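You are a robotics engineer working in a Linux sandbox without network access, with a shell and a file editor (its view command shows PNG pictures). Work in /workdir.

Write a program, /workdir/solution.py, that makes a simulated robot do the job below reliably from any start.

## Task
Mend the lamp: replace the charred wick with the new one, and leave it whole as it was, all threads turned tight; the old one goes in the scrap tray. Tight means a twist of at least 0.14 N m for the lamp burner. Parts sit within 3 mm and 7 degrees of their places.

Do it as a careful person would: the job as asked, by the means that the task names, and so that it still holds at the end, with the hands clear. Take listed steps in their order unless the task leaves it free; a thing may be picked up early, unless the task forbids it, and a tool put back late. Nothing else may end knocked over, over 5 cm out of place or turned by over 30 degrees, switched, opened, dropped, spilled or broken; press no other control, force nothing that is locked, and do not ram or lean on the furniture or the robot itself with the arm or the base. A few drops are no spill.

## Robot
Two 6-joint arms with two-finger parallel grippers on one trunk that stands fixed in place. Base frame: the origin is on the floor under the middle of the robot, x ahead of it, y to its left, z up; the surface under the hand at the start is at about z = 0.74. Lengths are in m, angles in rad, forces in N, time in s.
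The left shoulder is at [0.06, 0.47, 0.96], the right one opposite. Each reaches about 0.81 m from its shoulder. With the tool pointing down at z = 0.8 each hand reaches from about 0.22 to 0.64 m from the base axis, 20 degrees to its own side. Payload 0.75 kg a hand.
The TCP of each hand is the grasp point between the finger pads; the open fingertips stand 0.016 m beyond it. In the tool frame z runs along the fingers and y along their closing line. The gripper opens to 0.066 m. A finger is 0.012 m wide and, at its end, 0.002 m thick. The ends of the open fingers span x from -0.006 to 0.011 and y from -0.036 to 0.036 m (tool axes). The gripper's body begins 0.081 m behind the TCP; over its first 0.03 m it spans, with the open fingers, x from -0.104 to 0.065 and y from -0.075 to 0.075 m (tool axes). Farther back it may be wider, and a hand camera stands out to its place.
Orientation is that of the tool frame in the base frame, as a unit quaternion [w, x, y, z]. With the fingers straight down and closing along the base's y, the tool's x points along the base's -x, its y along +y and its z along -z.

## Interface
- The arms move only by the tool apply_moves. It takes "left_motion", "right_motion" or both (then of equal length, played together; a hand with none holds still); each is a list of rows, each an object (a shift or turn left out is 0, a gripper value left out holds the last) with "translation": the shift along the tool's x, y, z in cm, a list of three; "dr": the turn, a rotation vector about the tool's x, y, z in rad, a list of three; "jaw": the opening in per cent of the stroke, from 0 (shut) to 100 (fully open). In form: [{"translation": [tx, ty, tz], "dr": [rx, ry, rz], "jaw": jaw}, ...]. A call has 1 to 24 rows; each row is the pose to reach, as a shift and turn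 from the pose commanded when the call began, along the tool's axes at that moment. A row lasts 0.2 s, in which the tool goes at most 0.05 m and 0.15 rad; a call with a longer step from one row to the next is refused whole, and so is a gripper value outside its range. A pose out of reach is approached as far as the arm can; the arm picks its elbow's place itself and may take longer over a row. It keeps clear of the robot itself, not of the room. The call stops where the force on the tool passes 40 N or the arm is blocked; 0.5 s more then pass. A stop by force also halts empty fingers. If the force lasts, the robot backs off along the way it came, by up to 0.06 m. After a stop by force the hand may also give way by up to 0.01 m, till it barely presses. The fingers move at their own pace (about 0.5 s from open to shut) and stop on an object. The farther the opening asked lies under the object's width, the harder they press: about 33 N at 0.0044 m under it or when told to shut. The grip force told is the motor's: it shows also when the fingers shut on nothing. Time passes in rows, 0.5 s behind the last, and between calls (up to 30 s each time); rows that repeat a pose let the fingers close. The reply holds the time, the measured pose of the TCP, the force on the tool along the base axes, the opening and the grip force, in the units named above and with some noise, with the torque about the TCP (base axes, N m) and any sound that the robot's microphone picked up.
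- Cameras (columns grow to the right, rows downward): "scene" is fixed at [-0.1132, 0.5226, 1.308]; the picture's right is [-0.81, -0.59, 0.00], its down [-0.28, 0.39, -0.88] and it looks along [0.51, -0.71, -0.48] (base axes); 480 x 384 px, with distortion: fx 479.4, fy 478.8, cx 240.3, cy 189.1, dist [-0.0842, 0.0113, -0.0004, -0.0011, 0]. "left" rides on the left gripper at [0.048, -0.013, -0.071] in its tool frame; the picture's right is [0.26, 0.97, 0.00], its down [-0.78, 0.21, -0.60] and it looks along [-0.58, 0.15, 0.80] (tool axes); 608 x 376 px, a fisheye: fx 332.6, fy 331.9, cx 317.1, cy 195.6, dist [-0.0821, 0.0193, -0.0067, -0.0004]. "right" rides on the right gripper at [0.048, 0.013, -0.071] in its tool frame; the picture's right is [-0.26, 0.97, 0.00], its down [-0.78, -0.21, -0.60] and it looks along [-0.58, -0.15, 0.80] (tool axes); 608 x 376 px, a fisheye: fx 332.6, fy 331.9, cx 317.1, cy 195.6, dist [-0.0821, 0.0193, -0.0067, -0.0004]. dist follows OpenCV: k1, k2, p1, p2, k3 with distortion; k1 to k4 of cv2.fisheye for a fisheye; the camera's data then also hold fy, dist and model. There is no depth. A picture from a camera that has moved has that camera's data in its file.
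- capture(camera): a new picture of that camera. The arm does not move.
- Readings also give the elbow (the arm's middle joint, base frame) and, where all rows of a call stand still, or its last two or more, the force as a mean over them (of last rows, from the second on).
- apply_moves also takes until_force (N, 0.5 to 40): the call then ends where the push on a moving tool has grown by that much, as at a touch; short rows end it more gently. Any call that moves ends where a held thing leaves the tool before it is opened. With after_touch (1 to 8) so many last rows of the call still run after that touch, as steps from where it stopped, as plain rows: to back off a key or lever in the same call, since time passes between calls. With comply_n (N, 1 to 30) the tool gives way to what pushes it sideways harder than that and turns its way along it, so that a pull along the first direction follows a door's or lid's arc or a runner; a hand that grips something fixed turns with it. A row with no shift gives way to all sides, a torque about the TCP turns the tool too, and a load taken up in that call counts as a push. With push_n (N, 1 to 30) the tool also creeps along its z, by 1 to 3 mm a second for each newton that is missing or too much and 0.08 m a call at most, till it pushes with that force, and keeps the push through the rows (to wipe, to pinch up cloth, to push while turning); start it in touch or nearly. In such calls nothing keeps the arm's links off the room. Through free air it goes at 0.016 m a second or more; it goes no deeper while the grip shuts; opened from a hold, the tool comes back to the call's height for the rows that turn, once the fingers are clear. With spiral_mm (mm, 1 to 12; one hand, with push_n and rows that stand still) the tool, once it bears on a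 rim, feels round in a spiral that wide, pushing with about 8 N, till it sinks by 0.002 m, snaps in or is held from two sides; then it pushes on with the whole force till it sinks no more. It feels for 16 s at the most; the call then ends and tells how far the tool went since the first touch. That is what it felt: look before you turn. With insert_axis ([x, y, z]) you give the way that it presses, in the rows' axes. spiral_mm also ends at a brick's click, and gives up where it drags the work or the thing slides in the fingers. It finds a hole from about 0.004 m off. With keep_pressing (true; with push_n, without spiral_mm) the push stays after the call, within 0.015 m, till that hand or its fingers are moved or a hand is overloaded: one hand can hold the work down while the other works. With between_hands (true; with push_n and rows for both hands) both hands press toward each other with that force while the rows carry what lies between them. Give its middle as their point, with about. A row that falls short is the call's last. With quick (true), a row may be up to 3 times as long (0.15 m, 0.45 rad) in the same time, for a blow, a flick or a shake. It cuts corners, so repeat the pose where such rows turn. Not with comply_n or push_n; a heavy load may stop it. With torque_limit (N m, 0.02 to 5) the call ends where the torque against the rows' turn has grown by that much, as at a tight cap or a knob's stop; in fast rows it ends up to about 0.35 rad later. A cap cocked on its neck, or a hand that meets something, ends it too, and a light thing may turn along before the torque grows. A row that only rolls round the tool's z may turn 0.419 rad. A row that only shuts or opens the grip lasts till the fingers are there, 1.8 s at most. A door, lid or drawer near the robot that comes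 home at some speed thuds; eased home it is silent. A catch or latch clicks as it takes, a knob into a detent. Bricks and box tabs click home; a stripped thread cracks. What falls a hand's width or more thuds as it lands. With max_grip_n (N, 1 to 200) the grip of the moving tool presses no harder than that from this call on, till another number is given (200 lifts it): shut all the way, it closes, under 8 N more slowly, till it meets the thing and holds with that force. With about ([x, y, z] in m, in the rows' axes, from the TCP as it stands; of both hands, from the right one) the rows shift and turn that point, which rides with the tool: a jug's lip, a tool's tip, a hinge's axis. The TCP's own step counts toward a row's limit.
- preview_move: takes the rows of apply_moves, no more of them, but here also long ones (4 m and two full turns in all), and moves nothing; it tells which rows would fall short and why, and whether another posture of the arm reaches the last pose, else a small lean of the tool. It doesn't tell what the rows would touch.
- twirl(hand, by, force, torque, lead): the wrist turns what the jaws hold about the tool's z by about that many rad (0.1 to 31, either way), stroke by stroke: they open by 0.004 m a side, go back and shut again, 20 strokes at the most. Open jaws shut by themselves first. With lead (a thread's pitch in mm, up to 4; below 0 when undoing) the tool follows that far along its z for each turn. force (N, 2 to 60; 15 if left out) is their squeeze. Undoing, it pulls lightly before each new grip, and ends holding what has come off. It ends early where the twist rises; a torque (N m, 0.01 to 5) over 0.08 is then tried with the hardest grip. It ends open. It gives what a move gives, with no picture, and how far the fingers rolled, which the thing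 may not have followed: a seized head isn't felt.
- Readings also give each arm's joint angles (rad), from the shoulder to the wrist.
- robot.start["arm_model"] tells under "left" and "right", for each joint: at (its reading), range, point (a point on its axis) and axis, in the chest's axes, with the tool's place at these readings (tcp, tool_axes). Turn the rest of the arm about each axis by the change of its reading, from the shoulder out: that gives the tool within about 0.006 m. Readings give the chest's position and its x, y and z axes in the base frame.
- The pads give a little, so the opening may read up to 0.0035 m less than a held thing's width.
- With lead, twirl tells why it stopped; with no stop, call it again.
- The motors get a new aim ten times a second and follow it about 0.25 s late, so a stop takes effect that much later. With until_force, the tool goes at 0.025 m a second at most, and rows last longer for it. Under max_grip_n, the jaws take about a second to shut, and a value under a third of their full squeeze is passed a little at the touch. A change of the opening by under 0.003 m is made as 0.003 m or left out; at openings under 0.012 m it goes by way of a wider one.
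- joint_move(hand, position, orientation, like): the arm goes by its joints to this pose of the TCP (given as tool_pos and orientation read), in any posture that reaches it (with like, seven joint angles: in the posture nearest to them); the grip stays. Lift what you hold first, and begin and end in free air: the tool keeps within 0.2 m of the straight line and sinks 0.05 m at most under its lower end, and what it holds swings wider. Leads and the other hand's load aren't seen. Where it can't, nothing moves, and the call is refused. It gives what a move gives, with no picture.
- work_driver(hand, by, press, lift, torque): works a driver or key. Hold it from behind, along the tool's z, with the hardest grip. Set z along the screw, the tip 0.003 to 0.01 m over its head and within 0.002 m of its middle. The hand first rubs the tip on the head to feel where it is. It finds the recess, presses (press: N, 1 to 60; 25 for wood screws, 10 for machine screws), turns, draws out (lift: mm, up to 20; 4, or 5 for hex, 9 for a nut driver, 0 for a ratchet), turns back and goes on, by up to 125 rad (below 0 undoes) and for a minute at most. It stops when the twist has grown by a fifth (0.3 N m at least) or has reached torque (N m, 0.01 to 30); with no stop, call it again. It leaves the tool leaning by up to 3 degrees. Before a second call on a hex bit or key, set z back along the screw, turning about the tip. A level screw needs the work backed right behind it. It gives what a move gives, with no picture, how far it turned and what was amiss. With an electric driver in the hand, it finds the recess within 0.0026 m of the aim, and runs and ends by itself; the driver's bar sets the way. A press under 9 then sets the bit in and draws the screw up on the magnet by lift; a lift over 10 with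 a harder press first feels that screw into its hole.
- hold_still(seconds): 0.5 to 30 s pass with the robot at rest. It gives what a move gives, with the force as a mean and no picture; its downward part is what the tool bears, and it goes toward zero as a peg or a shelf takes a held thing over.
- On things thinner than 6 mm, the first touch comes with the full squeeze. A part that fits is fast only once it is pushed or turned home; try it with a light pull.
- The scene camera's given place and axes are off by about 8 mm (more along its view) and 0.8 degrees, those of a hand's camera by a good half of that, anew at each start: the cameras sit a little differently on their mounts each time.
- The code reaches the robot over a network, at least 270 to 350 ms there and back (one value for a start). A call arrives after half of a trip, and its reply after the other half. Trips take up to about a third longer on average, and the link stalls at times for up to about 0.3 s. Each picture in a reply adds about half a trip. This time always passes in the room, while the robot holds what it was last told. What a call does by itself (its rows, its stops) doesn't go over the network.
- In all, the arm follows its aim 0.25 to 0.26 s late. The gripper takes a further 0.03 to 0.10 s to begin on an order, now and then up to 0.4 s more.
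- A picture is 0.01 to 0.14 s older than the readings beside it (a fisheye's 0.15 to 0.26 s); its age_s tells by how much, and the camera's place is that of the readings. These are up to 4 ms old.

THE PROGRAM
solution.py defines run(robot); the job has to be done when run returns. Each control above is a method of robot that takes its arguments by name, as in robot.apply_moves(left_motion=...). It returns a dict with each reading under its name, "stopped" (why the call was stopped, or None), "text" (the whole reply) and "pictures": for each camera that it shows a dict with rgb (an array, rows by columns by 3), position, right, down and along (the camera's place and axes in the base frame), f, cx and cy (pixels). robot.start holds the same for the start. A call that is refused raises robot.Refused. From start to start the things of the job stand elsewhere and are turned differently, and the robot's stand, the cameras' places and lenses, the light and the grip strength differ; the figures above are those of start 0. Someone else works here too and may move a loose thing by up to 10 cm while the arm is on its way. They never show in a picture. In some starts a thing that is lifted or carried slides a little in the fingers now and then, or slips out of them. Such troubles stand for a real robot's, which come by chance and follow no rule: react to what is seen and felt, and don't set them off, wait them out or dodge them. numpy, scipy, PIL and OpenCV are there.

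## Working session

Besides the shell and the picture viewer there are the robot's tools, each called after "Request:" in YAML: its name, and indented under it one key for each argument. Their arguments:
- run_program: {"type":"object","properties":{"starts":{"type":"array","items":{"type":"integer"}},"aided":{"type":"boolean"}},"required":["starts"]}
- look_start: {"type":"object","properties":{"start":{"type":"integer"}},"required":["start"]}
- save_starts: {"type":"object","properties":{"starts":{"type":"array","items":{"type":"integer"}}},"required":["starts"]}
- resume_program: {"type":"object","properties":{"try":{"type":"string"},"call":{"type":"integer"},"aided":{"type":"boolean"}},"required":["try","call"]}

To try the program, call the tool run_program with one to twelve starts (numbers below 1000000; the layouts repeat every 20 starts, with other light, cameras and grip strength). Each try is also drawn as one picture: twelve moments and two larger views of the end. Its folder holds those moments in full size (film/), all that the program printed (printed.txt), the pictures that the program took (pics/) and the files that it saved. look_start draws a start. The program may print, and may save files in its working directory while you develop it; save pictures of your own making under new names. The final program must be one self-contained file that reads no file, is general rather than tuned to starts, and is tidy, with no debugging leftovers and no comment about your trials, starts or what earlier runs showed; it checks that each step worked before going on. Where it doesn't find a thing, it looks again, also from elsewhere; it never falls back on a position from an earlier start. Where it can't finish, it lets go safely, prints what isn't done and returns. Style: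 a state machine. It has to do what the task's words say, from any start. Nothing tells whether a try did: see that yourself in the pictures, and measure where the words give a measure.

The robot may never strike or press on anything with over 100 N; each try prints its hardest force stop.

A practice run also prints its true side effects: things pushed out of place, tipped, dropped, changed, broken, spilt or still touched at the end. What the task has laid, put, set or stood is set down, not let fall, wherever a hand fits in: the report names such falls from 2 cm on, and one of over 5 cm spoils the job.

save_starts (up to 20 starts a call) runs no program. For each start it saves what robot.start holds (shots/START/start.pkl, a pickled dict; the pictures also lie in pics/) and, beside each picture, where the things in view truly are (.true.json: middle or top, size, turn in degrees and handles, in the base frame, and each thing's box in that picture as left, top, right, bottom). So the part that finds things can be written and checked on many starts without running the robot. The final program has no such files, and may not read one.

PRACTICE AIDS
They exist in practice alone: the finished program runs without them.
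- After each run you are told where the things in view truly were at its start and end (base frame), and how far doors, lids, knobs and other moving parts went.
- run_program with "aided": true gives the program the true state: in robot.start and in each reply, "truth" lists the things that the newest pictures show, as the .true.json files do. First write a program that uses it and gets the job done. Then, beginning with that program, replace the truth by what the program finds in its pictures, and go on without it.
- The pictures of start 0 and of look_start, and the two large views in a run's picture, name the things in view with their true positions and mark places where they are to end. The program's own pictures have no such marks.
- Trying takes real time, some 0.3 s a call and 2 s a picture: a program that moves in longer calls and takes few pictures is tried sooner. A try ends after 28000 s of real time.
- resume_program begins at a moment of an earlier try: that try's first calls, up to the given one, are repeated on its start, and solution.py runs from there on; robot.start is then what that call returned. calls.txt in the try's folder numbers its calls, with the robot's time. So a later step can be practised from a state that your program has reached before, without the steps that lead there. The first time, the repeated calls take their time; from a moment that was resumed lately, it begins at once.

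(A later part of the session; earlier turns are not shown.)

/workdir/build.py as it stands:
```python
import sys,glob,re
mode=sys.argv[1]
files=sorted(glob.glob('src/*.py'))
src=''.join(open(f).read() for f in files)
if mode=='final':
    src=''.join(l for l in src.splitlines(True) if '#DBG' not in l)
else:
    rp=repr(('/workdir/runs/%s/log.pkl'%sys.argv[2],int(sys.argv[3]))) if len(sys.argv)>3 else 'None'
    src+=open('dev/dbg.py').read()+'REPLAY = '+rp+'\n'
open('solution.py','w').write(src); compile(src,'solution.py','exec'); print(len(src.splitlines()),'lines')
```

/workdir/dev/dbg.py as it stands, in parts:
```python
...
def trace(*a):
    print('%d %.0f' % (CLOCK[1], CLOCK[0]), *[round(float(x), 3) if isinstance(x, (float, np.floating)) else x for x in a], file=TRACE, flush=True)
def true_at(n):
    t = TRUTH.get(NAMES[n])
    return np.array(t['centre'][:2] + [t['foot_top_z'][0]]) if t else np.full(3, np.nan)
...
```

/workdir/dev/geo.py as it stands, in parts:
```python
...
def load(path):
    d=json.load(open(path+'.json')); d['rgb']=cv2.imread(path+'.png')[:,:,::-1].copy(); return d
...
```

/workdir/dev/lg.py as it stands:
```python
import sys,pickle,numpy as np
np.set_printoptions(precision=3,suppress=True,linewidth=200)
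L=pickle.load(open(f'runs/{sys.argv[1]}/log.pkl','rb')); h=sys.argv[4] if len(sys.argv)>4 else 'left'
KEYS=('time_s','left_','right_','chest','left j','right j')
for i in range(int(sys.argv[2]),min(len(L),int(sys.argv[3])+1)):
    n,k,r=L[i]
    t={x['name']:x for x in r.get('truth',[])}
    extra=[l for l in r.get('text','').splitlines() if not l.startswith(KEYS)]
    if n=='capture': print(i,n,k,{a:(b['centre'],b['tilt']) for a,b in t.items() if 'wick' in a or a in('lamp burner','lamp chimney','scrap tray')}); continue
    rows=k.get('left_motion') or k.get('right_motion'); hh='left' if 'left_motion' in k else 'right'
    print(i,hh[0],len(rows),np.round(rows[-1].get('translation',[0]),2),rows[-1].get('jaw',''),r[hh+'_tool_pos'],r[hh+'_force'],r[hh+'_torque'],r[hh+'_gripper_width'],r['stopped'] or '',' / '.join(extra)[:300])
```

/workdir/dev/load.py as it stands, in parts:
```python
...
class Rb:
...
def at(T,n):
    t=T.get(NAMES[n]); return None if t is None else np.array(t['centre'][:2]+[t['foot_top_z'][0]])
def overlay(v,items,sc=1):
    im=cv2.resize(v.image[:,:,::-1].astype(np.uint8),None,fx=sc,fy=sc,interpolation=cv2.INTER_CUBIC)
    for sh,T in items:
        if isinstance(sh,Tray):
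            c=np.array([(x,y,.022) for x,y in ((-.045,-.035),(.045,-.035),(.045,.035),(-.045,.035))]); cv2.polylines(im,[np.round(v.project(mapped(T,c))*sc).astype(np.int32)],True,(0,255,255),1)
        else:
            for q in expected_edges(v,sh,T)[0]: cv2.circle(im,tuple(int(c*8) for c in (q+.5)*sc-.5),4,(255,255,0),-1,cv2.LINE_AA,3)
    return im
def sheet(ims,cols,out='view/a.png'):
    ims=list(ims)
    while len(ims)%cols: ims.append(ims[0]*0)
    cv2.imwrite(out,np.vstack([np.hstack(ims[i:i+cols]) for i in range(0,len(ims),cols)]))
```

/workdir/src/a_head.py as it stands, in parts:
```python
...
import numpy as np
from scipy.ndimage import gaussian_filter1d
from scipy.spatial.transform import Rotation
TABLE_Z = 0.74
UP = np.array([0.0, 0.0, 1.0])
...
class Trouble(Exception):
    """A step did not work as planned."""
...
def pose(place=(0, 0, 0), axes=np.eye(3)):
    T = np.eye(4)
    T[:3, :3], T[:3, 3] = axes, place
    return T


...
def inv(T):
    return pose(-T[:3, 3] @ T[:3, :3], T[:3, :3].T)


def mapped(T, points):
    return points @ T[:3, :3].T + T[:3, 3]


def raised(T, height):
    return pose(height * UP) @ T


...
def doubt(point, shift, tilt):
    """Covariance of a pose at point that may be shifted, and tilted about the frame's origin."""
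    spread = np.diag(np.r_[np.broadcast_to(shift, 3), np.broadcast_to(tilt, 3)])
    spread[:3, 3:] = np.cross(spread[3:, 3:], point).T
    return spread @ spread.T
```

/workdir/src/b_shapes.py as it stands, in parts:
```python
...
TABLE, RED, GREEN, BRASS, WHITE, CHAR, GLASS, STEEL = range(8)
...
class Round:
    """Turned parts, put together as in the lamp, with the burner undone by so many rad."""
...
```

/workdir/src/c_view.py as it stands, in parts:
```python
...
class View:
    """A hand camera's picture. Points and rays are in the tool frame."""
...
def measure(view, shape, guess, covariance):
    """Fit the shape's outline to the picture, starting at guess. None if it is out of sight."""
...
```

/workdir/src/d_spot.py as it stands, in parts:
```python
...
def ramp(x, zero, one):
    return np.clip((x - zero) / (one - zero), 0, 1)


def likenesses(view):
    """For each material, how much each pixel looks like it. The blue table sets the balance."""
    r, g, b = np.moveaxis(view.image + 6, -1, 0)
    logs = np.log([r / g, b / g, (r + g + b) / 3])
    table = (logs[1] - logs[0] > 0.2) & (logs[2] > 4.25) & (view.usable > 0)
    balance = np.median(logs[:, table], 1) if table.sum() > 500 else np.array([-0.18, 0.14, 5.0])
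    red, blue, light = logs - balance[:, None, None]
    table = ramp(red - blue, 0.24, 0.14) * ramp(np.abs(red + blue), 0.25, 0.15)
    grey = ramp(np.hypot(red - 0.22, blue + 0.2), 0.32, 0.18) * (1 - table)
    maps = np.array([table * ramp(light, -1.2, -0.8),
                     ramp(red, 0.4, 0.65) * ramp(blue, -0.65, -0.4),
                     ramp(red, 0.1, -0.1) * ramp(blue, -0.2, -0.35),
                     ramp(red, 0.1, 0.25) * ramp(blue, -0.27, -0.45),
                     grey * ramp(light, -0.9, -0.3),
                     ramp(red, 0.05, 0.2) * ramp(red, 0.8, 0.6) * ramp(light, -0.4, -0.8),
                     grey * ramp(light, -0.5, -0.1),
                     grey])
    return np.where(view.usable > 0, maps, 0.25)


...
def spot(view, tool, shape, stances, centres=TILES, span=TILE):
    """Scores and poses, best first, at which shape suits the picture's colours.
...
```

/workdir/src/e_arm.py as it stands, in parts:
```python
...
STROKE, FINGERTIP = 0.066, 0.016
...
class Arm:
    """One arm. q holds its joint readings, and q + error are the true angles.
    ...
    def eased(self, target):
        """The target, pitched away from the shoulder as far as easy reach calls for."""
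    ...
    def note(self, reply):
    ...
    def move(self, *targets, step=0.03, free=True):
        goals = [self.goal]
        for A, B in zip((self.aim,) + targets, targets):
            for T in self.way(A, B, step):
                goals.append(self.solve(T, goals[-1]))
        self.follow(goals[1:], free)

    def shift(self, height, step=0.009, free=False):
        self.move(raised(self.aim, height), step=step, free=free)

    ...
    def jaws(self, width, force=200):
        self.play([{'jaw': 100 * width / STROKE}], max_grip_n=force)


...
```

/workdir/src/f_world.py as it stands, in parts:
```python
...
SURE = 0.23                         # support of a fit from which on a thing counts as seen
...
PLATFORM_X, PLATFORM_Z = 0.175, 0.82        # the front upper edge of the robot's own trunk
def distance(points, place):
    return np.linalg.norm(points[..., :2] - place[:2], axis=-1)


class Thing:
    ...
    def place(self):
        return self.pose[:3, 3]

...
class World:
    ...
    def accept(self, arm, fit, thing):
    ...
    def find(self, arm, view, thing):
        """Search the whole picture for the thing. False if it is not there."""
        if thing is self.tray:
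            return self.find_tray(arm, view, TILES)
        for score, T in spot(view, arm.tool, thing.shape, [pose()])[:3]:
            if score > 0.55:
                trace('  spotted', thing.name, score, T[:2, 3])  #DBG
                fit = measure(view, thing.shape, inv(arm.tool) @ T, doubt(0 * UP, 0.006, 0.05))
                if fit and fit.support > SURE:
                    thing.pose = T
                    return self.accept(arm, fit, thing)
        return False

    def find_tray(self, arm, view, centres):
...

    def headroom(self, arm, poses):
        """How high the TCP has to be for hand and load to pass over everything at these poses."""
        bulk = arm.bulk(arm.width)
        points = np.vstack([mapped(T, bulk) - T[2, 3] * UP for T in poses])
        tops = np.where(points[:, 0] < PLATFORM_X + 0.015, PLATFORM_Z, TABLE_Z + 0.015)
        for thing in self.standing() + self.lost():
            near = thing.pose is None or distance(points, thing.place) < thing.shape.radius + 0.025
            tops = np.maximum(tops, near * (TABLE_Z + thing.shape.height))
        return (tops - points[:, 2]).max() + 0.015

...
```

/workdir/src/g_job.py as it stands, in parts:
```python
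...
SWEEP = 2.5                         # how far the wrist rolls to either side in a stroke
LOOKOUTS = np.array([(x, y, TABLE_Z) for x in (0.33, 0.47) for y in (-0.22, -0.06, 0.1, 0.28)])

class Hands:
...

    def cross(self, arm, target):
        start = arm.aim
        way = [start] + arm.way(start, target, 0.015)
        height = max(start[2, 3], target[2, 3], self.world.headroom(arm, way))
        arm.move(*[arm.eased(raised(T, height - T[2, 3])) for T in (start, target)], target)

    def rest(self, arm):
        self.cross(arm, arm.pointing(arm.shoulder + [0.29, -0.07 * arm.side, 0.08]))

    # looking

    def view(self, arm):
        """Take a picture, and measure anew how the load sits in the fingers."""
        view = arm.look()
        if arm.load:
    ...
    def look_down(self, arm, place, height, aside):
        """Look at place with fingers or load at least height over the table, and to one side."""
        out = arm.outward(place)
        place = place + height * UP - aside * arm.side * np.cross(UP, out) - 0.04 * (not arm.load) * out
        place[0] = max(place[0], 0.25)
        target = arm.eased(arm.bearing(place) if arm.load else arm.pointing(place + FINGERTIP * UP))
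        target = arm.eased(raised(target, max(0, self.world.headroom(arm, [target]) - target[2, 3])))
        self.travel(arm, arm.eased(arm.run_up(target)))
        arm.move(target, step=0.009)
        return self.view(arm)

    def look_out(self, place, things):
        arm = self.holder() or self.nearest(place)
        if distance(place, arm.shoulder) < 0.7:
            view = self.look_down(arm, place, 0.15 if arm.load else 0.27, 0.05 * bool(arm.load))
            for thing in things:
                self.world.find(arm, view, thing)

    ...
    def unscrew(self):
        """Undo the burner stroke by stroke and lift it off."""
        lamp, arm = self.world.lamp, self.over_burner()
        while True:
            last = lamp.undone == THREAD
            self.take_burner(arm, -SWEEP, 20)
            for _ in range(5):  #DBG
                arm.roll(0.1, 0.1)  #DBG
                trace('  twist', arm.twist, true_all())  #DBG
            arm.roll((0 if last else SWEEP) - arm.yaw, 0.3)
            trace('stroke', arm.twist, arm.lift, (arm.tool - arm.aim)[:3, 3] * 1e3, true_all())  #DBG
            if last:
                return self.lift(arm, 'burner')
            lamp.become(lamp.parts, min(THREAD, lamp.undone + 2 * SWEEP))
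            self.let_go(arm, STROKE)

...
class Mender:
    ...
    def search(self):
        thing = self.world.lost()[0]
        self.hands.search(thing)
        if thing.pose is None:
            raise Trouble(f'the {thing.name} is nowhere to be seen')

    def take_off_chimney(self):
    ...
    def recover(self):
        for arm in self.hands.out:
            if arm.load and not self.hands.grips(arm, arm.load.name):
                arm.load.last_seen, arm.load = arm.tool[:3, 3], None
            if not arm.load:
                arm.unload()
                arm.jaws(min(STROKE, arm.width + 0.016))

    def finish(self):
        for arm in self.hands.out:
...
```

View /workdir/runs/015_start16/film.png

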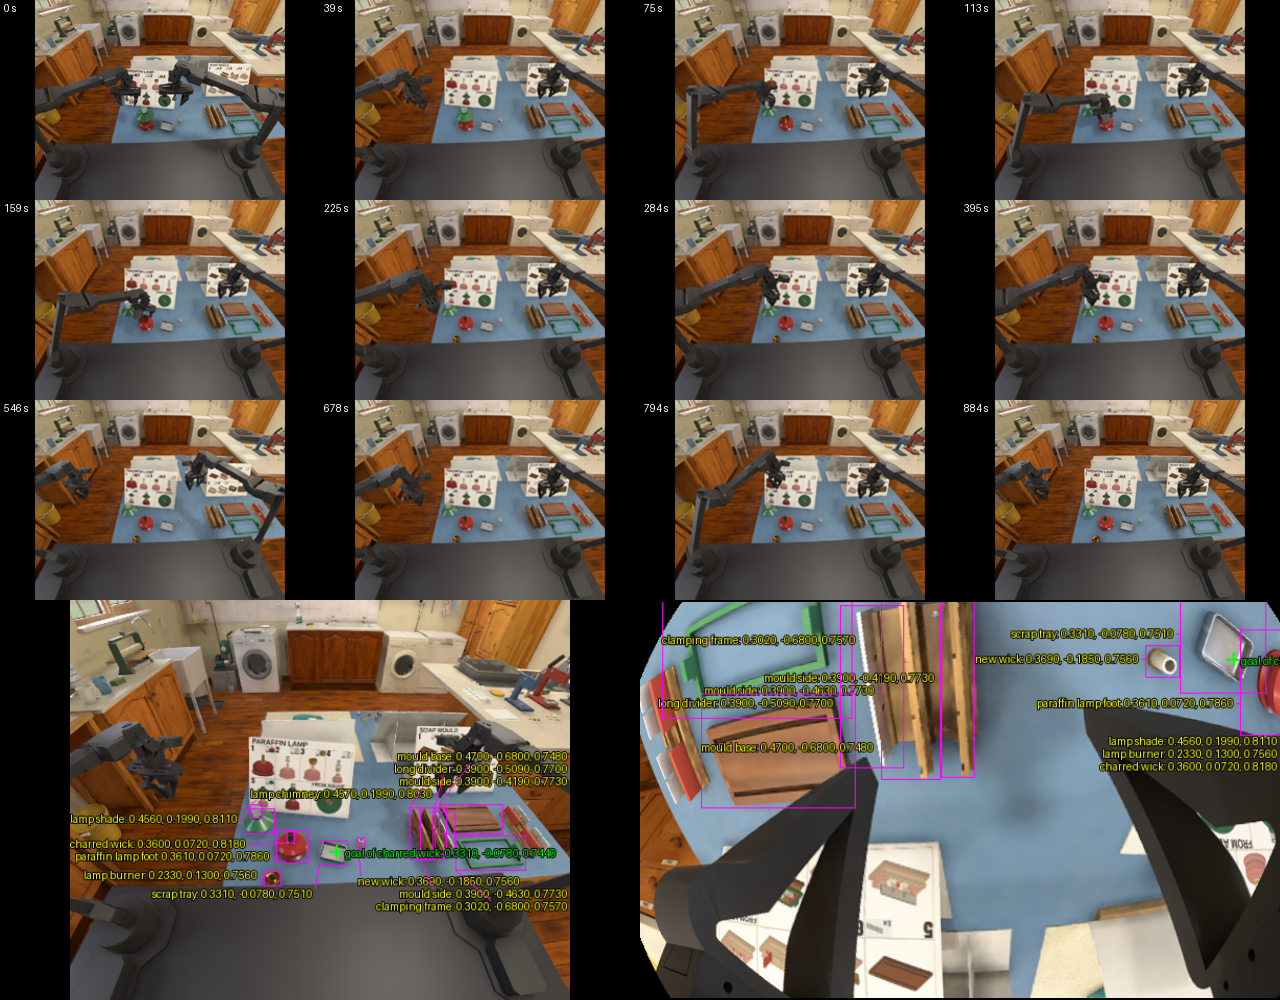

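```bash
cd /workdir && python3 dev/lg.py 015_start16 119 134 | cut -c1-330; sed -n '118,126p' runs/015_start16/calls.txt; python3 - <<'EOF'
import pickle,numpy as np
L=pickle.load(open('runs/015_start16/log.pkl','rb'))
n,k,r=L[122]
for row in k['left_motion']: print(np.round(row['translation'],1))
print(r['text']); print([ (t['name'],t.get('centre'),t.get('tilt')) for t in r['truth']]); print(list(r['pictures']))
EOF
ls runs/015_start16/pics | head -80 | tr '\n' ' '; grep "  twist" runs/015_start16/trace.txt | cut -c1-150
```

```text
119 capture {'camera': 'left'} {'new wick': ([0.369, -0.185, 0.756], 0), 'lamp chimney': ([0.457, 0.199, 0.803], 0), 'lamp burner': ([0.36, 0.073, 0.828], 0), 'charred wick': ([0.36, 0.072, 0.818], 0), 'scrap tray': ([0.331, -0.078, 0.751], 0)}
120 l 4 [-0.11 -0.01 -2.31]  [0.3569, 0.0634, 0.859] [0.5, -0.7, -5.0] [-0.04, -0.04, -0.04] 0.0497  head pan, tilt: [-0.037, 0.801]
121 capture {'camera': 'left'} {'new wick': ([0.369, -0.185, 0.756], 0), 'lamp chimney': ([0.457, 0.199, 0.803], 0), 'lamp burner': ([0.36, 0.073, 0.85], 0), 'charred wick': ([0.36, 0.072, 0.818], 0), 'scrap tray': ([0.331, -0.078, 0.751], 0)}
122 l 9 [13.87 -0.68  6.59]  [0.2777, 0.1602, 0.8743] [-1.6, 2.3, -1.2] [-0.02, -0.02, 0.02] 0.0055 stopped in row 7 (left hand): the held thing left the tool; the commanded pose is now the measured one head pan, tilt: [-0.037, 0.801] / stopped in row 7 (left hand): the held thing left the tool; the commanded pose is now the mea
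123 l 1 [-0.01 -0.   -0.2 ]  [0.278, 0.1605, 0.8743] [0.8, 0.5, -2.5] [-0.1, 0.0, -0.05] 0.0  head pan, tilt: [-0.037, 0.801]
124 l 1 [0] 24.242424242424242 [0.2784, 0.1609, 0.8746] [0.4, -0.3, -1.0] [-0.09, -0.04, -0.02] 0.0161  head pan, tilt: [-0.037, 0.801]
125 l 9 [  3.73  -1.58 -17.57]  [0.2435, 0.1877, 1.0489] [5.0, -5.5, 3.0] [0.11, 0.01, 0.07] 0.0161  head pan, tilt: [-0.037, 0.801]
126 l 3 [-0.05  1.61  2.85]  [0.2539, 0.1924, 1.0261] [-0.5, -0.7, 3.6] [0.02, 0.08, 0.02] 0.0161  head pan, tilt: [-0.037, 0.801]
127 capture {'camera': 'left'} {'new wick': ([0.369, -0.185, 0.756], 0), 'lamp chimney': ([0.457, 0.199, 0.803], 0), 'lamp burner': ([0.233, 0.13, 0.756], 0), 'charred wick': ([0.36, 0.072, 0.818], 0), 'scrap tray': ([0.331, -0.078, 0.751], 0)}
128 l 6 [-9.37 -1.76 -2.03]  [0.2963, 0.1131, 1.0449] [-3.6, 8.4, -3.5] [-0.06, -0.11, -0.07] 0.0161  head pan, tilt: [-0.037, 0.801]
129 l 3 [0.34 1.87 2.37]  [0.3072, 0.1189, 1.0253] [0.0, -1.2, 2.3] [0.02, 0.07, -0.02] 0.0161  head pan, tilt: [-0.037, 0.801]
130 capture {'camera': 'left'} {'new wick': ([0.369, -0.185, 0.756], 0), 'lamp chimney': ([0.457, 0.199, 0.803], 0), 'lamp burner': ([0.233, 0.13, 0.756], 0), 'charred wick': ([0.36, 0.072, 0.818], 0), 'scrap tray': ([0.331, -0.078, 0.751], 0)}
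131 l 8 [13.96  8.63 -3.53]  [0.2955, 0.2833, 1.0494] [5.1, -4.8, 1.9] [0.08, 0.09, -0.09] 0.0161  head pan, tilt: [-0.037, 0.801]
132 l 3 [-0.05  1.31  2.75]  [0.3033, 0.292, 1.0261] [-0.3, -0.9, 3.8] [0.02, 0.08, -0.08] 0.0161  head pan, tilt: [-0.037, 0.801]
133 capture {'camera': 'left'} {'new wick': ([0.369, -0.185, 0.756], 0), 'lamp chimney': ([0.457, 0.199, 0.803], 0), 'lamp burner': ([0.233, 0.13, 0.756], 0), 'scrap tray': ([0.331, -0.078, 0.751], 0)}
134 l 11 [-21.6   -8.62  -1.33]  [0.4329, 0.103, 1.0453] [-10.5, 12.0, -6.2] [0.0, -0.08, -0.05] 0.0161  head pan, tilt: [-0.037, 0.801]
118 214.3 s apply_moves
119 214.6 s capture
120 216.6 s apply_moves
121 217.0 s capture
122 220.2 s apply_moves
123 221.3 s apply_moves
124 222.6 s apply_moves
125 225.3 s apply_moves
126 226.8 s apply_moves
[-0.1 -0.  -1.4]
[ 2.8 -0.4 -1.2]
[ 5.4 -0.5 -1.4]
[ 7.9 -0.6 -1.5]
[10.4 -0.7 -1.7]
[13.  -0.8 -1.8]
[13.5 -0.7  1.6]
[13.7 -0.7  4.1]
[13.9 -0.7  6.6]
time_s: 220.2
left_tool_pos: [0.2777, 0.1602, 0.8743]
left_orientation: [0.013, 0.445, 0.895, -0.015]
left_force: [-1.6, 2.3, -1.2]
left_torque: [-0.02, -0.02, 0.02]
left_gripper_width: 0.0055
left_finger_force: 0.0
left_joint angles: [0.949, 0.213, 0.0, 1.946, 0.019, 0.946, 0.016]
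left_elbow: [0.131, 0.371, 1.2411]
right_tool_pos: [0.3419, -0.409, 1.0406]
right_orientation: [-0.009, -0.109, 0.994, -0.008]
right_force: [-0.2, -0.5, -0.3]
right_torque: [-0.04, 0.01, 0.0]
right_gripper_width: 0.066
right_finger_force: 0.0
right_joint angles: [0.223, -0.218, 0.0, 1.874, -0.014, 1.504, 0.005]
right_elbow: [0.0539, -0.4711, 1.2658]
left joints allow a turn about the tool's z of: [2.967, -2.967]
chest position: [0.0, 0.0001, 0.96]
chest axes: [[1.0, 0.0, 0.0], [0.0, 1.0, 0.0], [0.0, 0.0, 1.0]]
head pan, tilt: [-0.037, 0.801]
stopped in row 7 (left hand): the held thing left the tool; the commanded pose is now the measured one
[('new wick', [0.369, -0.185, 0.756], 0), ('lamp chimney', [0.457, 0.199, 0.803], 0), ('lamp shade', [0.456, 0.199, 0.811], 0), ('lamp burner', [0.233, 0.13, 0.756], 0), ('charred wick', [0.36, 0.072, 0.818], 0), ('lamp scrap', None, None), ('paraffin lamp foot', [0.361, 0.072, 0.786], 0), ('mould side', [0.39, -0.419, 0.773], 0), ('mould side', [0.39, -0.463, 0.773], 0), ('scrap tray', [0.331, -0.078, 0.751], 0), ('long divider', [0.39, -0.509, 0.77], 0), ('leaflet', [0.623, 0.038, 0.873], 0), ('clamping frame', [0.302, -0.68, 0.757], 0), ('mould base', [0.47, -0.68, 0.748], 0)]
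[]
000_left.json 000_left.png 000_right.json 000_right.png 000_scene.json 000_scene.png 006_right.json 006_right.png 010_right.json 010_right.png 015_left.json 015_left.png 020_left.json 020_left.png 025_left.json 025_left.png 032_left.json 032_left.png 039_left.json 039_left.png 041_left.json 041_left.png 051_left.json 051_left.png 056_left.json 056_left.png 067_left.json 067_left.png 071_left.json 071_left.png 091_left.json 091_left.png 113_left.json 113_left.png 136_left.json 136_left.png 148_left.json 148_left.png 150_left.json 150_left.png 157_left.json 157_left.png 160_left.json 160_left.png 163_left.json 163_left.png 167_left.json 167_left.png 170_left.json 170_left.png 175_right.json 175_right.png 178_right.json 178_right.png 181_right.json 181_right.png 185_right.json 185_right.png 191_left.json 191_left.png 195_left.json 195_left.png 198_left.json 198_left.png 201_left.json 201_left.png 205_left.json 205_left.png 209_right.json 209_right.png 212_right.json 212_right.png 216_right.json 216_right.png 219_right.json 219_right.png 225_left.json 225_left.png 229_left.json 229_left.png 58 106   twist 0.206 foot [360.  70. 740.] y-90.0 t0 | old [0. 0. 0.] t0 | bur [0. 0. 0.] t0 y-90.0
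59 108   twist 0.34 foot [360.  70. 740.] y-90.0 t0 | old [0. 0. 0.] t0 | bur [0. 0. 0.] t0 y-86.0
60 110   twist 0.273 foot [360.  70. 740.] y-90.0 t0 | old [0. 0. 0.] t0 | bur [0. 0. 0.] t0 y-80.0
61 112   twist 0.216 foot [360.  70. 740.] y-90.0 t0 | old [0. 0. 0.] t0 | bur [0. 0. 0.] t0 y-74.0
62 113   twist 0.167 foot [360.  70. 740.] y-90.0 t0 | old [0. 0. 0.] t0 | bur [0. 0. 0.] t0 y-69.0
74 136   twist 0.176 foot [360.  70. 740.] y-90.0 t0 | old [0. 0. 0.] t0 | bur [0. 0. 2.] t0 y-167.0
75 137   twist 0.124 foot [360.  70. 740.] y-90.0 t0 | old [0. 0. 0.] t0 | bur [0. 0. 2.] t0 y-161.0
76 139   twist 0.174 foot [360.  70. 740.] y-90.0 t0 | old [0. 0. 0.] t0 | bur [0. 0. 2.] t0 y-155.0
77 141   twist 0.143 foot [360.  70. 740.] y-90.0 t0 | old [0. 0. 0.] t0 | bur [0. 0. 2.] t0 y-150.0
78 143   twist 0.111 foot [360.  70. 740.] y-90.0 t0 | old [0. 0. 0.] t0 | bur [0. 0. 2.] t0 y-144.0
92 168   twist 0.112 foot [361.  72. 740.] y-89.0 t0 | old [0. 0. 0.] t0 | bur [0. 0. 3.] t0 y120.0
93 170   twist 0.122 foot [361.  72. 740.] y-89.0 t0 | old [0. 0. 0.] t0 | bur [0. 0. 3.] t0 y125.0
94 172   twist 0.141 foot [361.  72. 740.] y-89.0 t0 | old [0. 0. 0.] t0 | bur [0. 0. 3.] t0 y132.0
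95 173   twist 0.152 foot [361.  72. 740.] y-89.0 t0 | old [0. 0. 0.] t0 | bur [0. 0. 3.] t0 y137.0
96 175   twist 0.129 foot [361.  72. 740.] y-89.0 t0 | old [0. 0. 0.] t0 | bur [0. 0. 3.] t0 y143.0
112 203   twist 0.071 foot [361.  72. 740.] y-89.0 t0 | old [0. 0. 0.] t0 | bur [0. 0. 4.] t0 y45.0
113 205   twist 0.091 foot [361.  72. 740.] y-89.0 t0 | old [0. 0. 0.] t0 | bur [0. 0. 4.] t0 y50.0
114 206   twist 0.14 foot [361.  72. 740.] y-89.0 t0 | old [0. 0. 0.] t0 | bur [0. 0. 4.] t0 y56.0
115 208   twist 0.087 foot [361.  72. 740.] y-89.0 t0 | old [0. 0. 0.] t0 | bur [0. 0. 4.] t0 y62.0
116 210   twist 0.066 foot [361.  72. 740.] y-89.0 t0 | old [0. 0. 0.] t0 | bur [0. 0. 4.] t0 y68.0
```

```bash
cd /workdir && cat >> dev/load.py <<'EOF'
def runlog(r): return pickle.load(open(f'runs/{r}/log.pkl','rb'))
def pic(L,i):
    r=L[i][2]; return list(r['pictures'].values())[0]['rgb'][:,:,::-1].copy()
def label(im,t): cv2.putText(im,str(t),(5,20),0,0.7,(0,255,255),2); return im
EOF
cat > dev/pv.py <<'EOF'
exec(open('dev/load.py').read())
L=runlog(sys.argv[1]); cols=int(sys.argv[2]); sc=float(sys.argv[3])
sheet([label(cv2.resize(pic(L,int(i)),None,fx=sc,fy=sc,interpolation=cv2.INTER_AREA if sc<1 else cv2.INTER_CUBIC),i) for i in sys.argv[4:]],cols)
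EOF
python3 dev/pv.py 015_start16 3 0.9 4 7 11 14 121 127 130 133 136; python3 -c "
import cv2,numpy as np
a=cv2.imread('/workdir/view/a.png'); r=np.vstack([cv2.imread('/workdir/runs/015_start16/room%d.png'%i) for i in (29,121)]); r=cv2.resize(r,None,fx=.5,fy=.5); c=np.zeros((a.shape[0],r.shape[1],3),np.uint8); c[:r.shape[0]]=r; cv2.imwrite('/workdir/view/a.png',np.hstack([a,c]))"
```

```text
(no output)
```

View /workdir/view/a.png

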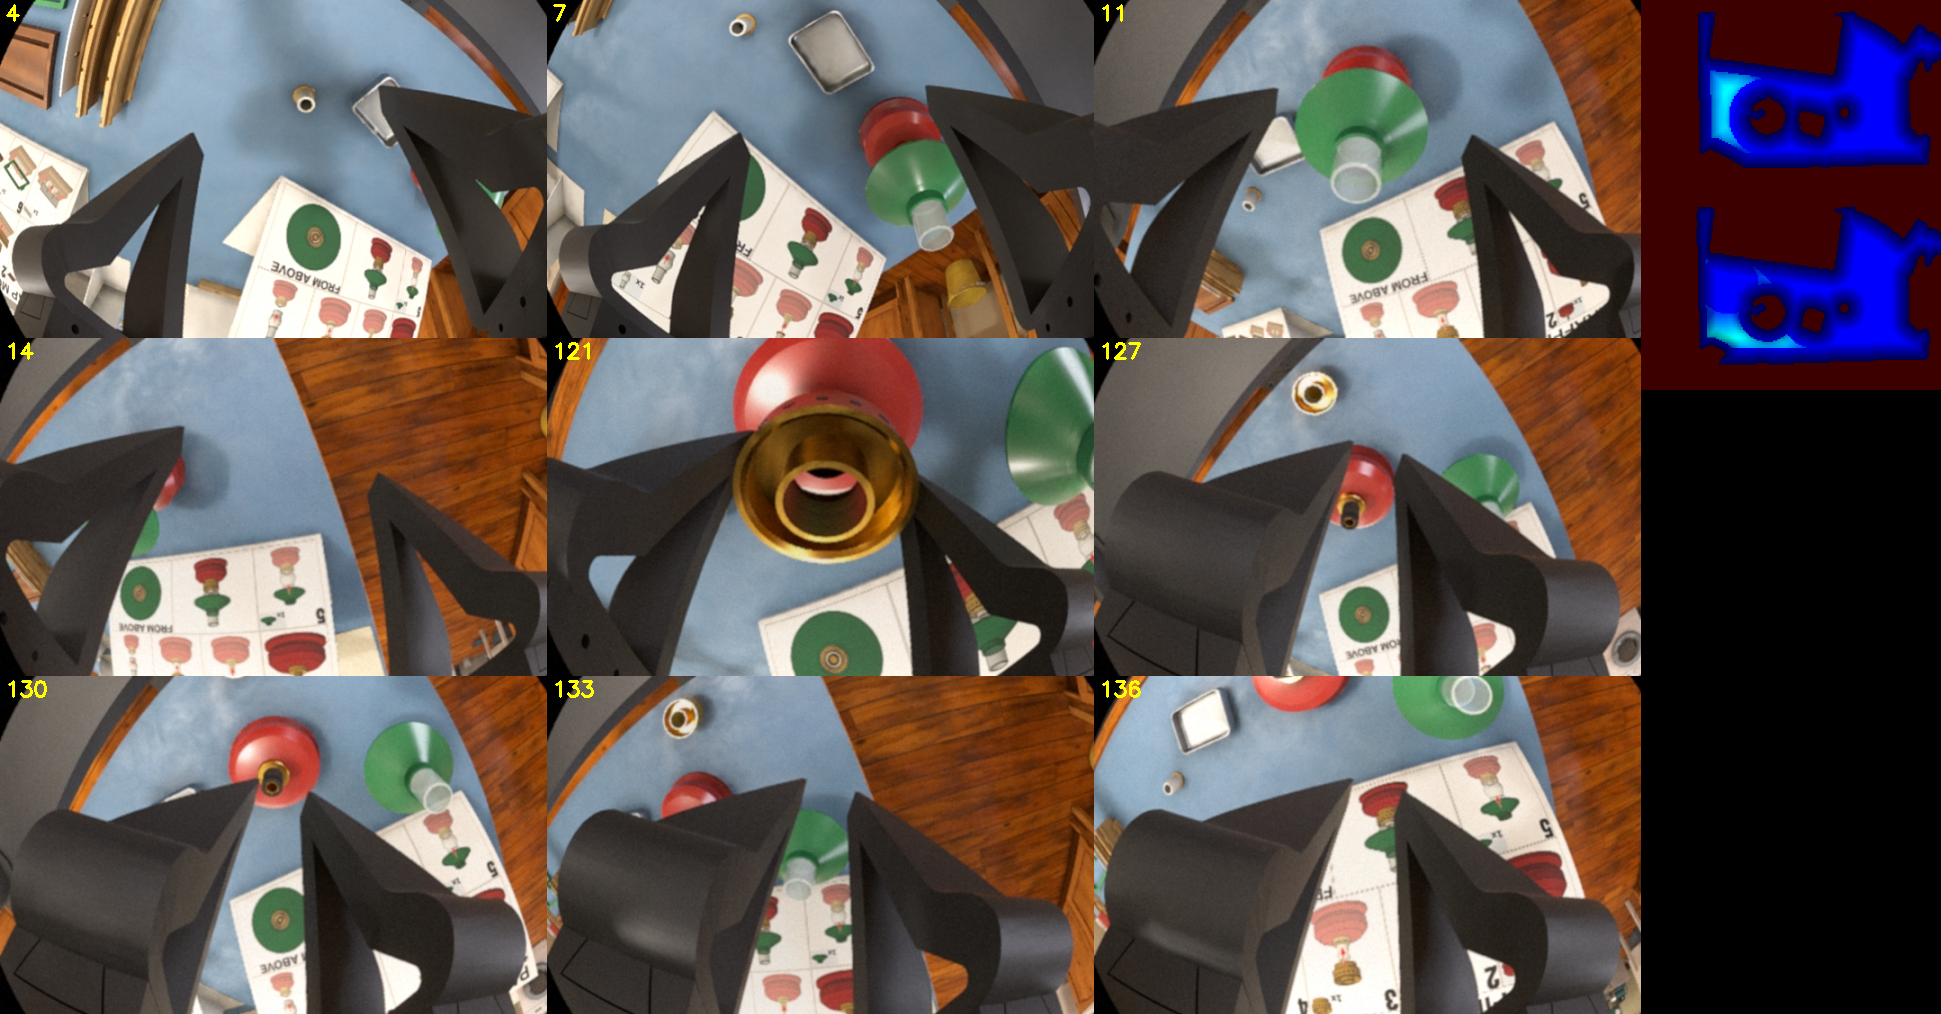

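```bash
cd /workdir && cat >> dev/load.py <<'EOF'
def captures(r):
    """(index, arm, view, truth) for each picture of a run, arms uncalibrated"""
    L=runlog(r); arms={h:Arm(Rb(L[0][2]),h) for h in ('left','right')}; T={}
    for i,(n,k,rep) in enumerate(L):
        for t in rep.get('truth',[]): T[t['name']]=t
        if n=='capture':
            a=arms[k['camera']]; a.note(rep); yield i,a,View(rep['pictures'][a.name],a.mount,a.width),dict(T)
EOF
python3 - <<'EOF'
s=open('/workdir/src/d_spot.py').read()
s=s.replace("""    maps = np.array([""","""    brass = ramp(red, 0.1, 0.25) * ramp(blue, -0.27, -0.45)
    glare = ramp(view.image[..., 0], 200, 240) * ramp(red, 0.5, 0.35)
    maps = np.array([""")
s=s.replace("""                     ramp(red, 0.1, 0.25) * ramp(blue, -0.27, -0.45),
""","""                     np.maximum(brass, 0.75 * glare),
""")
open('/workdir/src/d_spot.py','w').write(s)
EOF
cat > dev/s2.py <<'EOF'
exec(open('dev/load.py').read())
ims=[]
for i,a,v,T in captures(sys.argv[1]):
    if i not in map(int,sys.argv[3:]): continue
    sh=Round([sys.argv[2]]); F=spot(v,a.tool,sh,[pose()]); out=''
    items=[]
    for sc,P in F[:3]:
        f=measure(v,sh,inv(a.tool)@P,doubt(0*UP,.006,.05)); out+=' | %.2f %s %s'%(sc,P[:2,3],f and round(f.support,2))
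        if f: items.append((sh,f.pose))
    print(i,at(T,sys.argv[2]),out); ims.append(label(overlay(v,items[:1],1.5),i)); m=likenesses(v); ims.append(cv2.resize((np.dstack([m[TABLE],m[BRASS],m[CHAR]])*255).astype(np.uint8),None,fx=1.5,fy=1.5))
sheet(ims,2)
EOF
python3 dev/s2.py 015_start16 burner 127 133
```

```text
Traceback (most recent call last):
  File "/workdir/dev/s2.py", line 3, in <module>
    for i,a,v,T in captures(sys.argv[1]):
                   ~~~~~~~~^^^^^^^^^^^^^
  File "<string>", line 38, in captures
  File "<string>", line 623, in note
  File "<string>", line 624, in <genexpr>
KeyError: 'right_tool_pos'
```

View /workdir/view/a.png

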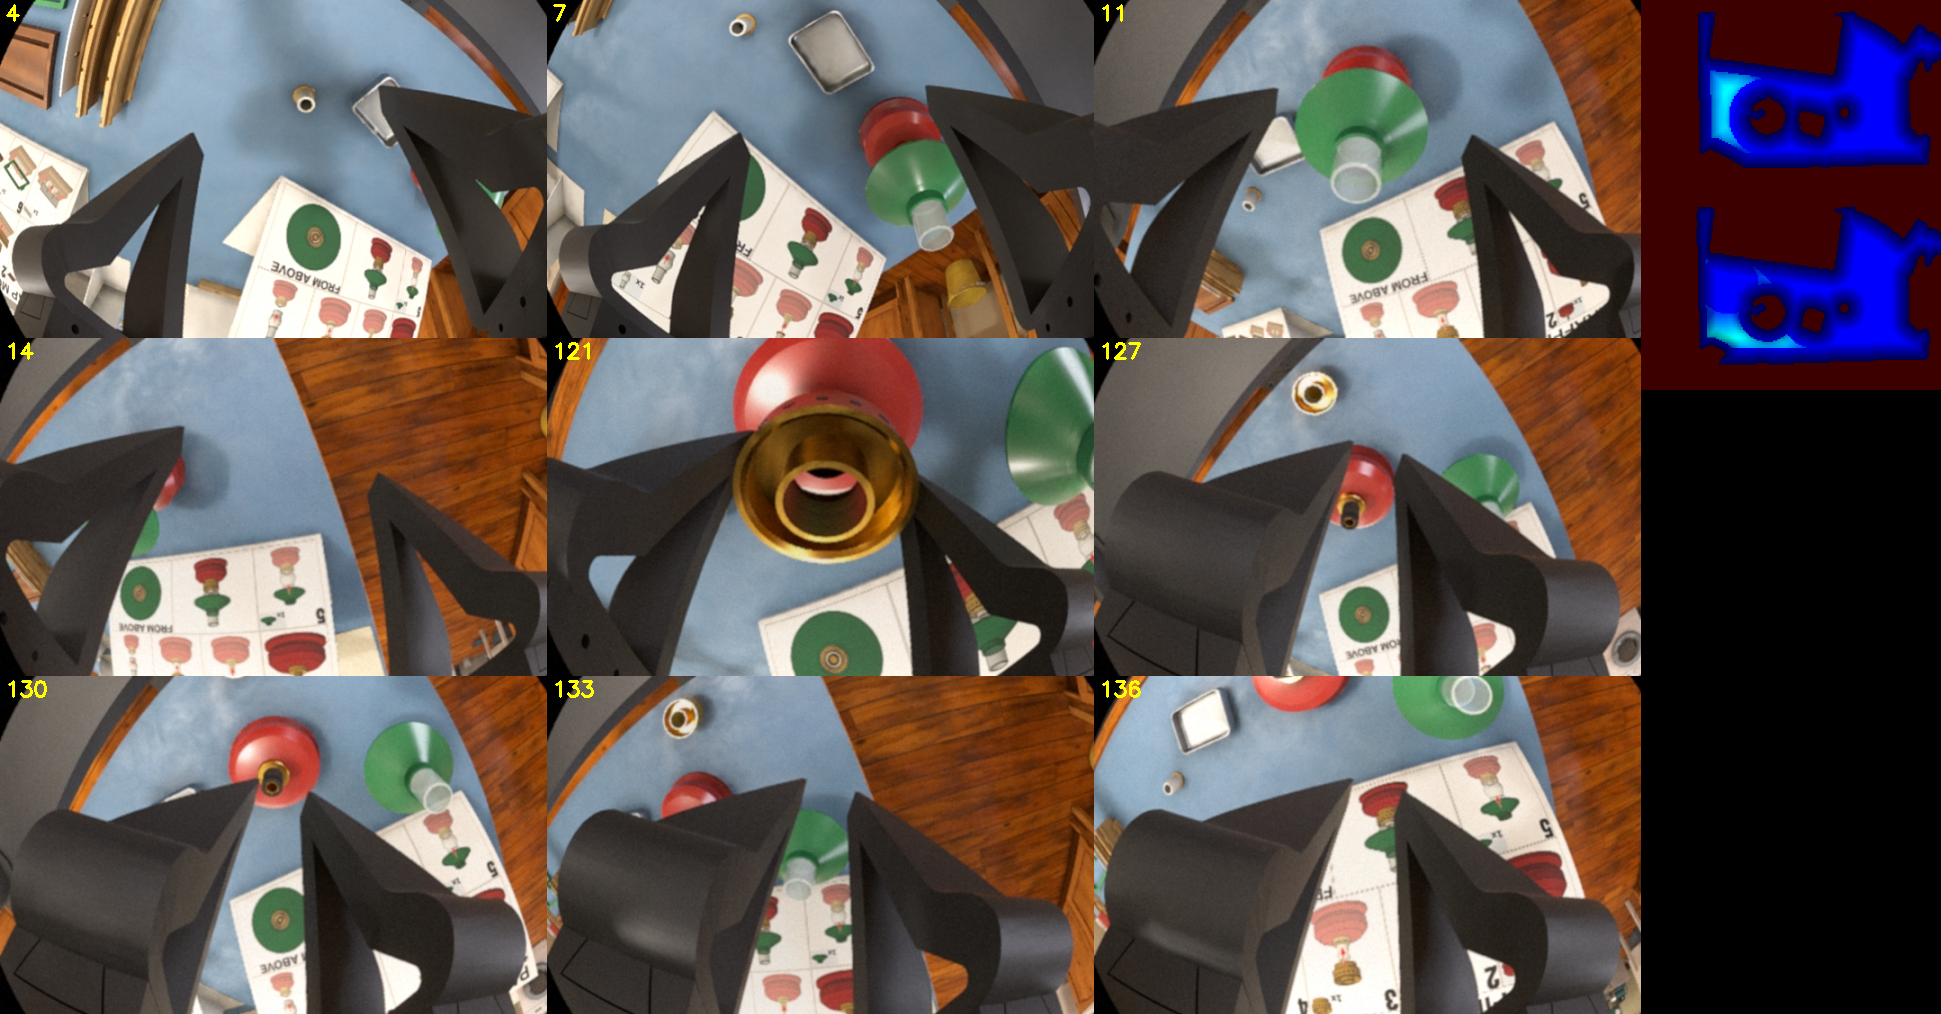

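```bash
cd /workdir && python3 - <<'EOF'
s=open('dev/load.py').read()
s=s.replace("""            a=arms[k['camera']]; a.note(rep); yield i,a,View(rep['pictures'][a.name],a.mount,a.width),dict(T)
""","""            a=arms[k['camera']]; yield i,a,View(rep['pictures'][a.name],a.mount,a.width),dict(T)
        elif 'left_tool_pos' in rep:
            for a in arms.values(): a.note(rep)
""")
open('dev/load.py','w').write(s)
EOF
python3 dev/s2.py 015_start16 burner 127 133
```

```text
127 [0.23 0.13 0.74]  | 0.56 [0.24 0.11] 0.18 | 0.46 [0.26 0.12] 0.09 | 0.45 [0.32 0.27] 0.02
133 [0.23 0.13 0.74]  | 0.61 [0.24 0.11] 0.19 | 0.46 [0.25 0.11] 0.19 | 0.44 [0.31 0.28] 0.03
```

View /workdir/view/a.png

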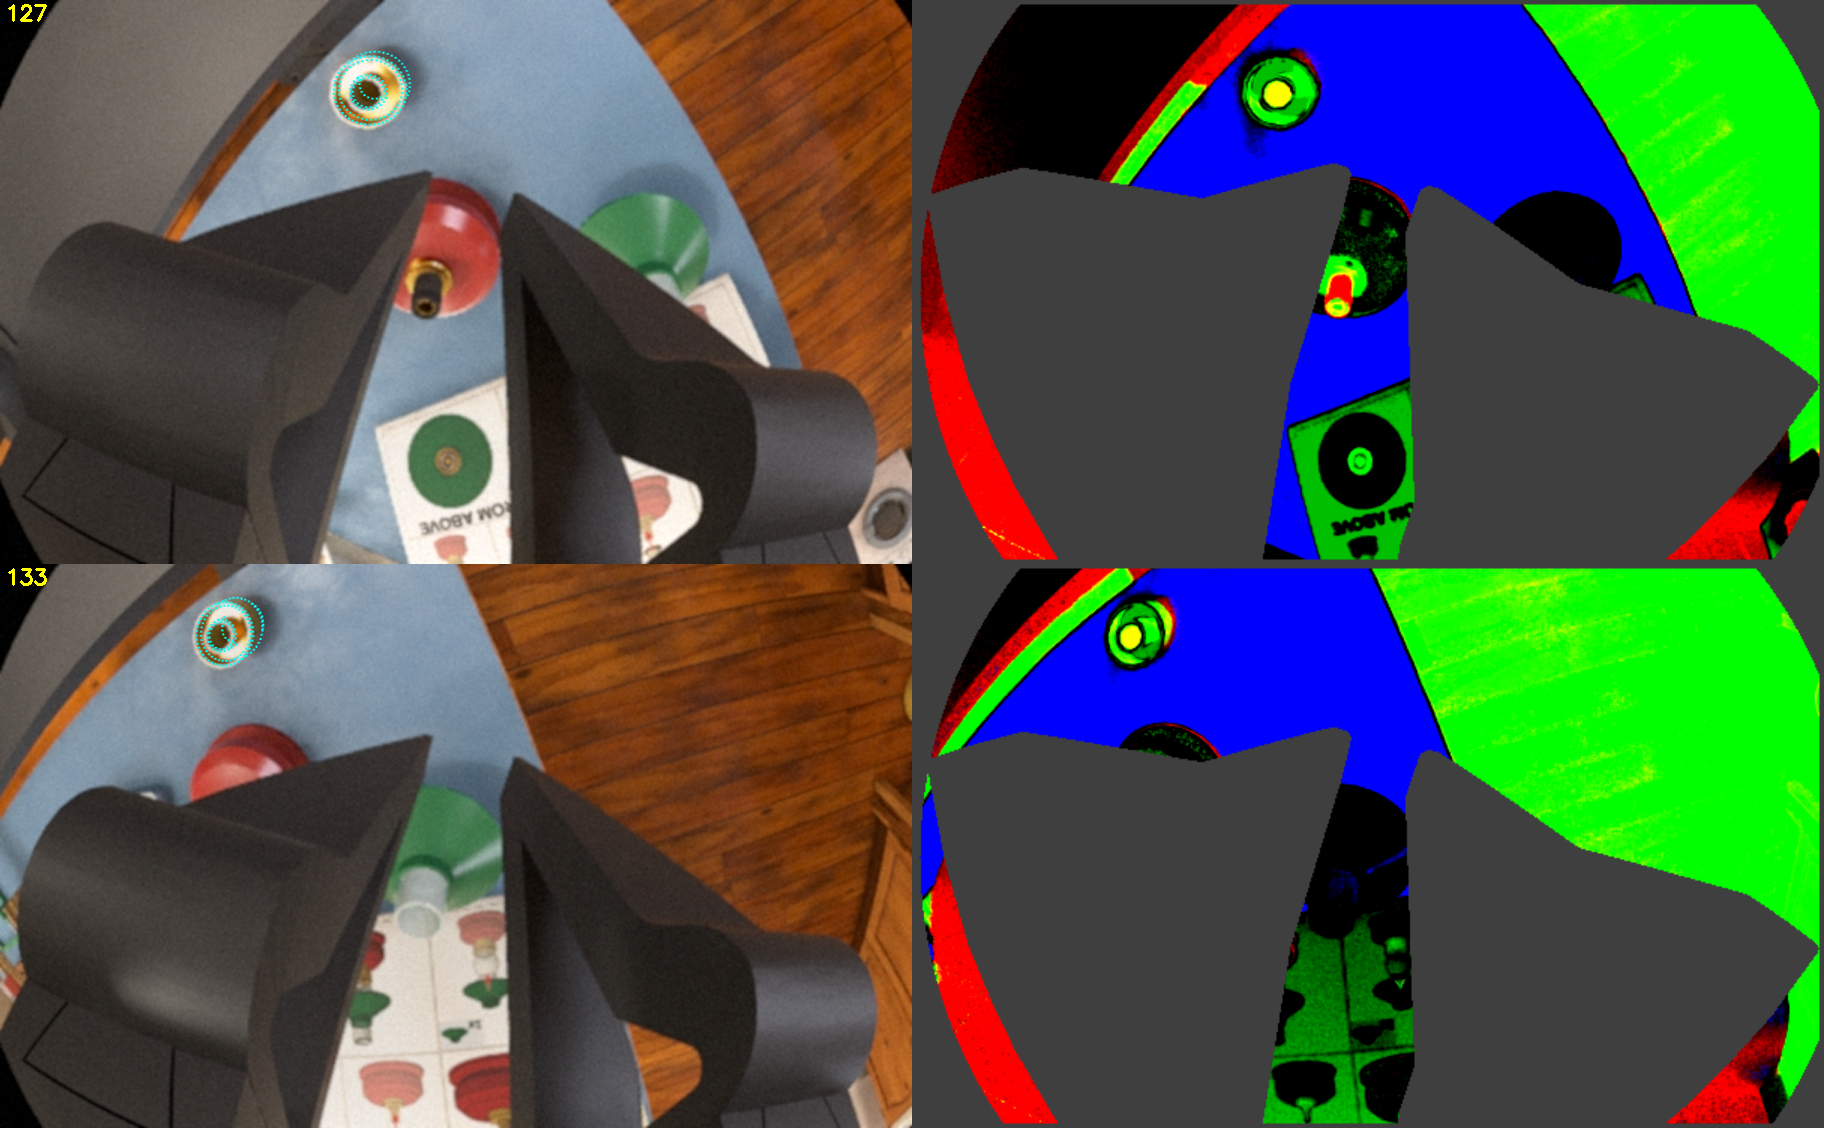

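```bash
cd /workdir && python3 - <<'EOF'
s=open('src/d_spot.py').read()
a=s.index("    brass = ramp(red"); b=s.index("    return np.where(view.usable")
s=s[:a]+'''    painted = [ramp(red, 0.4, 0.65) * ramp(blue, -0.65, -0.4),
               ramp(red, 0.1, -0.1) * ramp(blue, -0.2, -0.35)]
    brass = ramp(red, 0.1, 0.25) * ramp(blue, -0.27, -0.45)
    maps = np.array([table * ramp(light, -1.2, -0.8), *painted,
                     np.maximum(brass, 0.6 * (1 - table - sum(painted))),       # it may glare
                     grey * ramp(light, -0.9, -0.3),
                     ramp(red, 0.05, 0.2) * ramp(red, 0.8, 0.6) * ramp(light, -0.4, -0.8),
                     grey * ramp(light, -0.5, -0.1),
                     grey])
'''+s[b:]
open('src/d_spot.py','w').write(s)

s=open('src/f_world.py').read()
s=s.replace('''            if score > 0.55:
                trace('  spotted', thing.name, score, T[:2, 3])  #DBG
                fit = measure(view, thing.shape, inv(arm.tool) @ T, doubt(0 * UP, 0.006, 0.05))
                if fit and fit.support > SURE:
                    thing.pose = T
                    return self.accept(arm, fit, thing)
        return False
''','''            if score > 0.5:
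                fit = measure(view, thing.shape, inv(arm.tool) @ T, doubt(0 * UP, 0.006, 0.05))
                trace('  spotted', thing.name, score, fit and fit.support, T[:2, 3], true_at(thing.name)[:2])  #DBG
                if fit and fit.support > 0.15 and score + fit.support > 0.85:
                    thing.pose = T
                    self.accept(arm, fit, thing)
                    return True
        return False
''')
s=s.replace('''    def headroom(self, arm, poses):
        """How high the TCP has to be for hand and load to pass over everything at these poses."""
        bulk = arm.bulk(arm.width)
        points = np.vstack([mapped(T, bulk) - T[2, 3] * UP for T in poses])
        tops = np.where(points[:, 0] < PLATFORM_X + 0.015, PLATFORM_Z, TABLE_Z + 0.015)
''','''    def headroom(self, arm, poses):
        """For each pose, how high the TCP has to be for hand and load to pass over everything."""
        bulk = arm.bulk(arm.width)
        points = np.array([mapped(T, bulk) - T[2, 3] * UP for T in poses])
        tops = np.where(points[..., 0] < PLATFORM_X + 0.015, PLATFORM_Z, TABLE_Z + 0.02)
''')
s=s.replace("return (tops - points[:, 2]).max() + 0.015","return (tops - points[..., 2]).max(1) + 0.015")
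open('src/f_world.py','w').write(s)

s=open('src/g_job.py').read()
a=s.index("    def cross(self"); b=s.index("    def rest(self")
s=s[:a]+'''    def cross(self, arm, target):
        """A load is carried no higher than it has to be; an empty hand stays up all the way."""
        start = arm.aim
        way = [start] + arm.way(start, target, 0.02)
        heights = maximum_filter1d(self.world.headroom(arm, way), 3)
        if arm.load:
            heights = np.minimum(np.maximum.accumulate(heights),
                                 np.maximum.accumulate(heights[::-1])[::-1])
        else:
            way, heights = [start, target], [max(start[2, 3], target[2, 3], *heights)] * 2
        heights[0], heights[-1] = max(heights[0], start[2, 3]), max(heights[-1], target[2, 3])
        arm.move(*[arm.eased(raised(T, z - T[2, 3])) for T, z in zip(way, heights)], target)

'''+s[b:]
s=s.replace("""        place[0] = max(place[0], 0.25)
""","""        place[0] = max(place[0], 0.2)
""")
s=s.replace("self.world.headroom(arm, [target]) - target","self.world.headroom(arm, [target])[0] - target")
s=s.replace("for x in (0.33, 0.47) for y","for x in (0.33, 0.47, 0.22) for y")
s=s.replace("""        if distance(place, arm.shoulder) < 0.7:
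""","""        if not arm.load and arm.width < 0.06:
            arm.jaws(STROKE)
        if distance(place, arm.shoulder) < 0.7:
""")
s=s.replace("""            raise Trouble(f'the {thing.name} is nowhere to be seen')
""","""            print(f'The {thing.name} is nowhere to be seen.')
            return self.finish
""")
s=s.replace("""                arm.jaws(min(STROKE, arm.width + 0.016))
""","""                arm.jaws(min(STROKE, arm.width + 0.016))
                arm.shift(0.035)
""")
s=s.replace("""            for _ in range(5):  #DBG
""","""            for _ in range(5 * (lamp.undone == 0)):  #DBG
""")
open('src/g_job.py','w').write(s)
s=open('src/a_head.py').read()
s=s.replace("import gaussian_filter1d","import gaussian_filter1d, maximum_filter1d")
open('src/a_head.py','w').write(s)
EOF
python3 dev/s2.py 015_start16 burner 127 133; python3 build.py dev
```

```text
127 [0.23 0.13 0.74]  | 0.59 [0.24 0.11] 0.18 | 0.49 [0.26 0.12] 0.09 | 0.48 [0.25 0.08] 0.03
133 [0.23 0.13 0.74]  | 0.65 [0.24 0.11] 0.19 | 0.50 [0.25 0.11] 0.19 | 0.49 [0.25 0.15] 0.07
1489 lines
```

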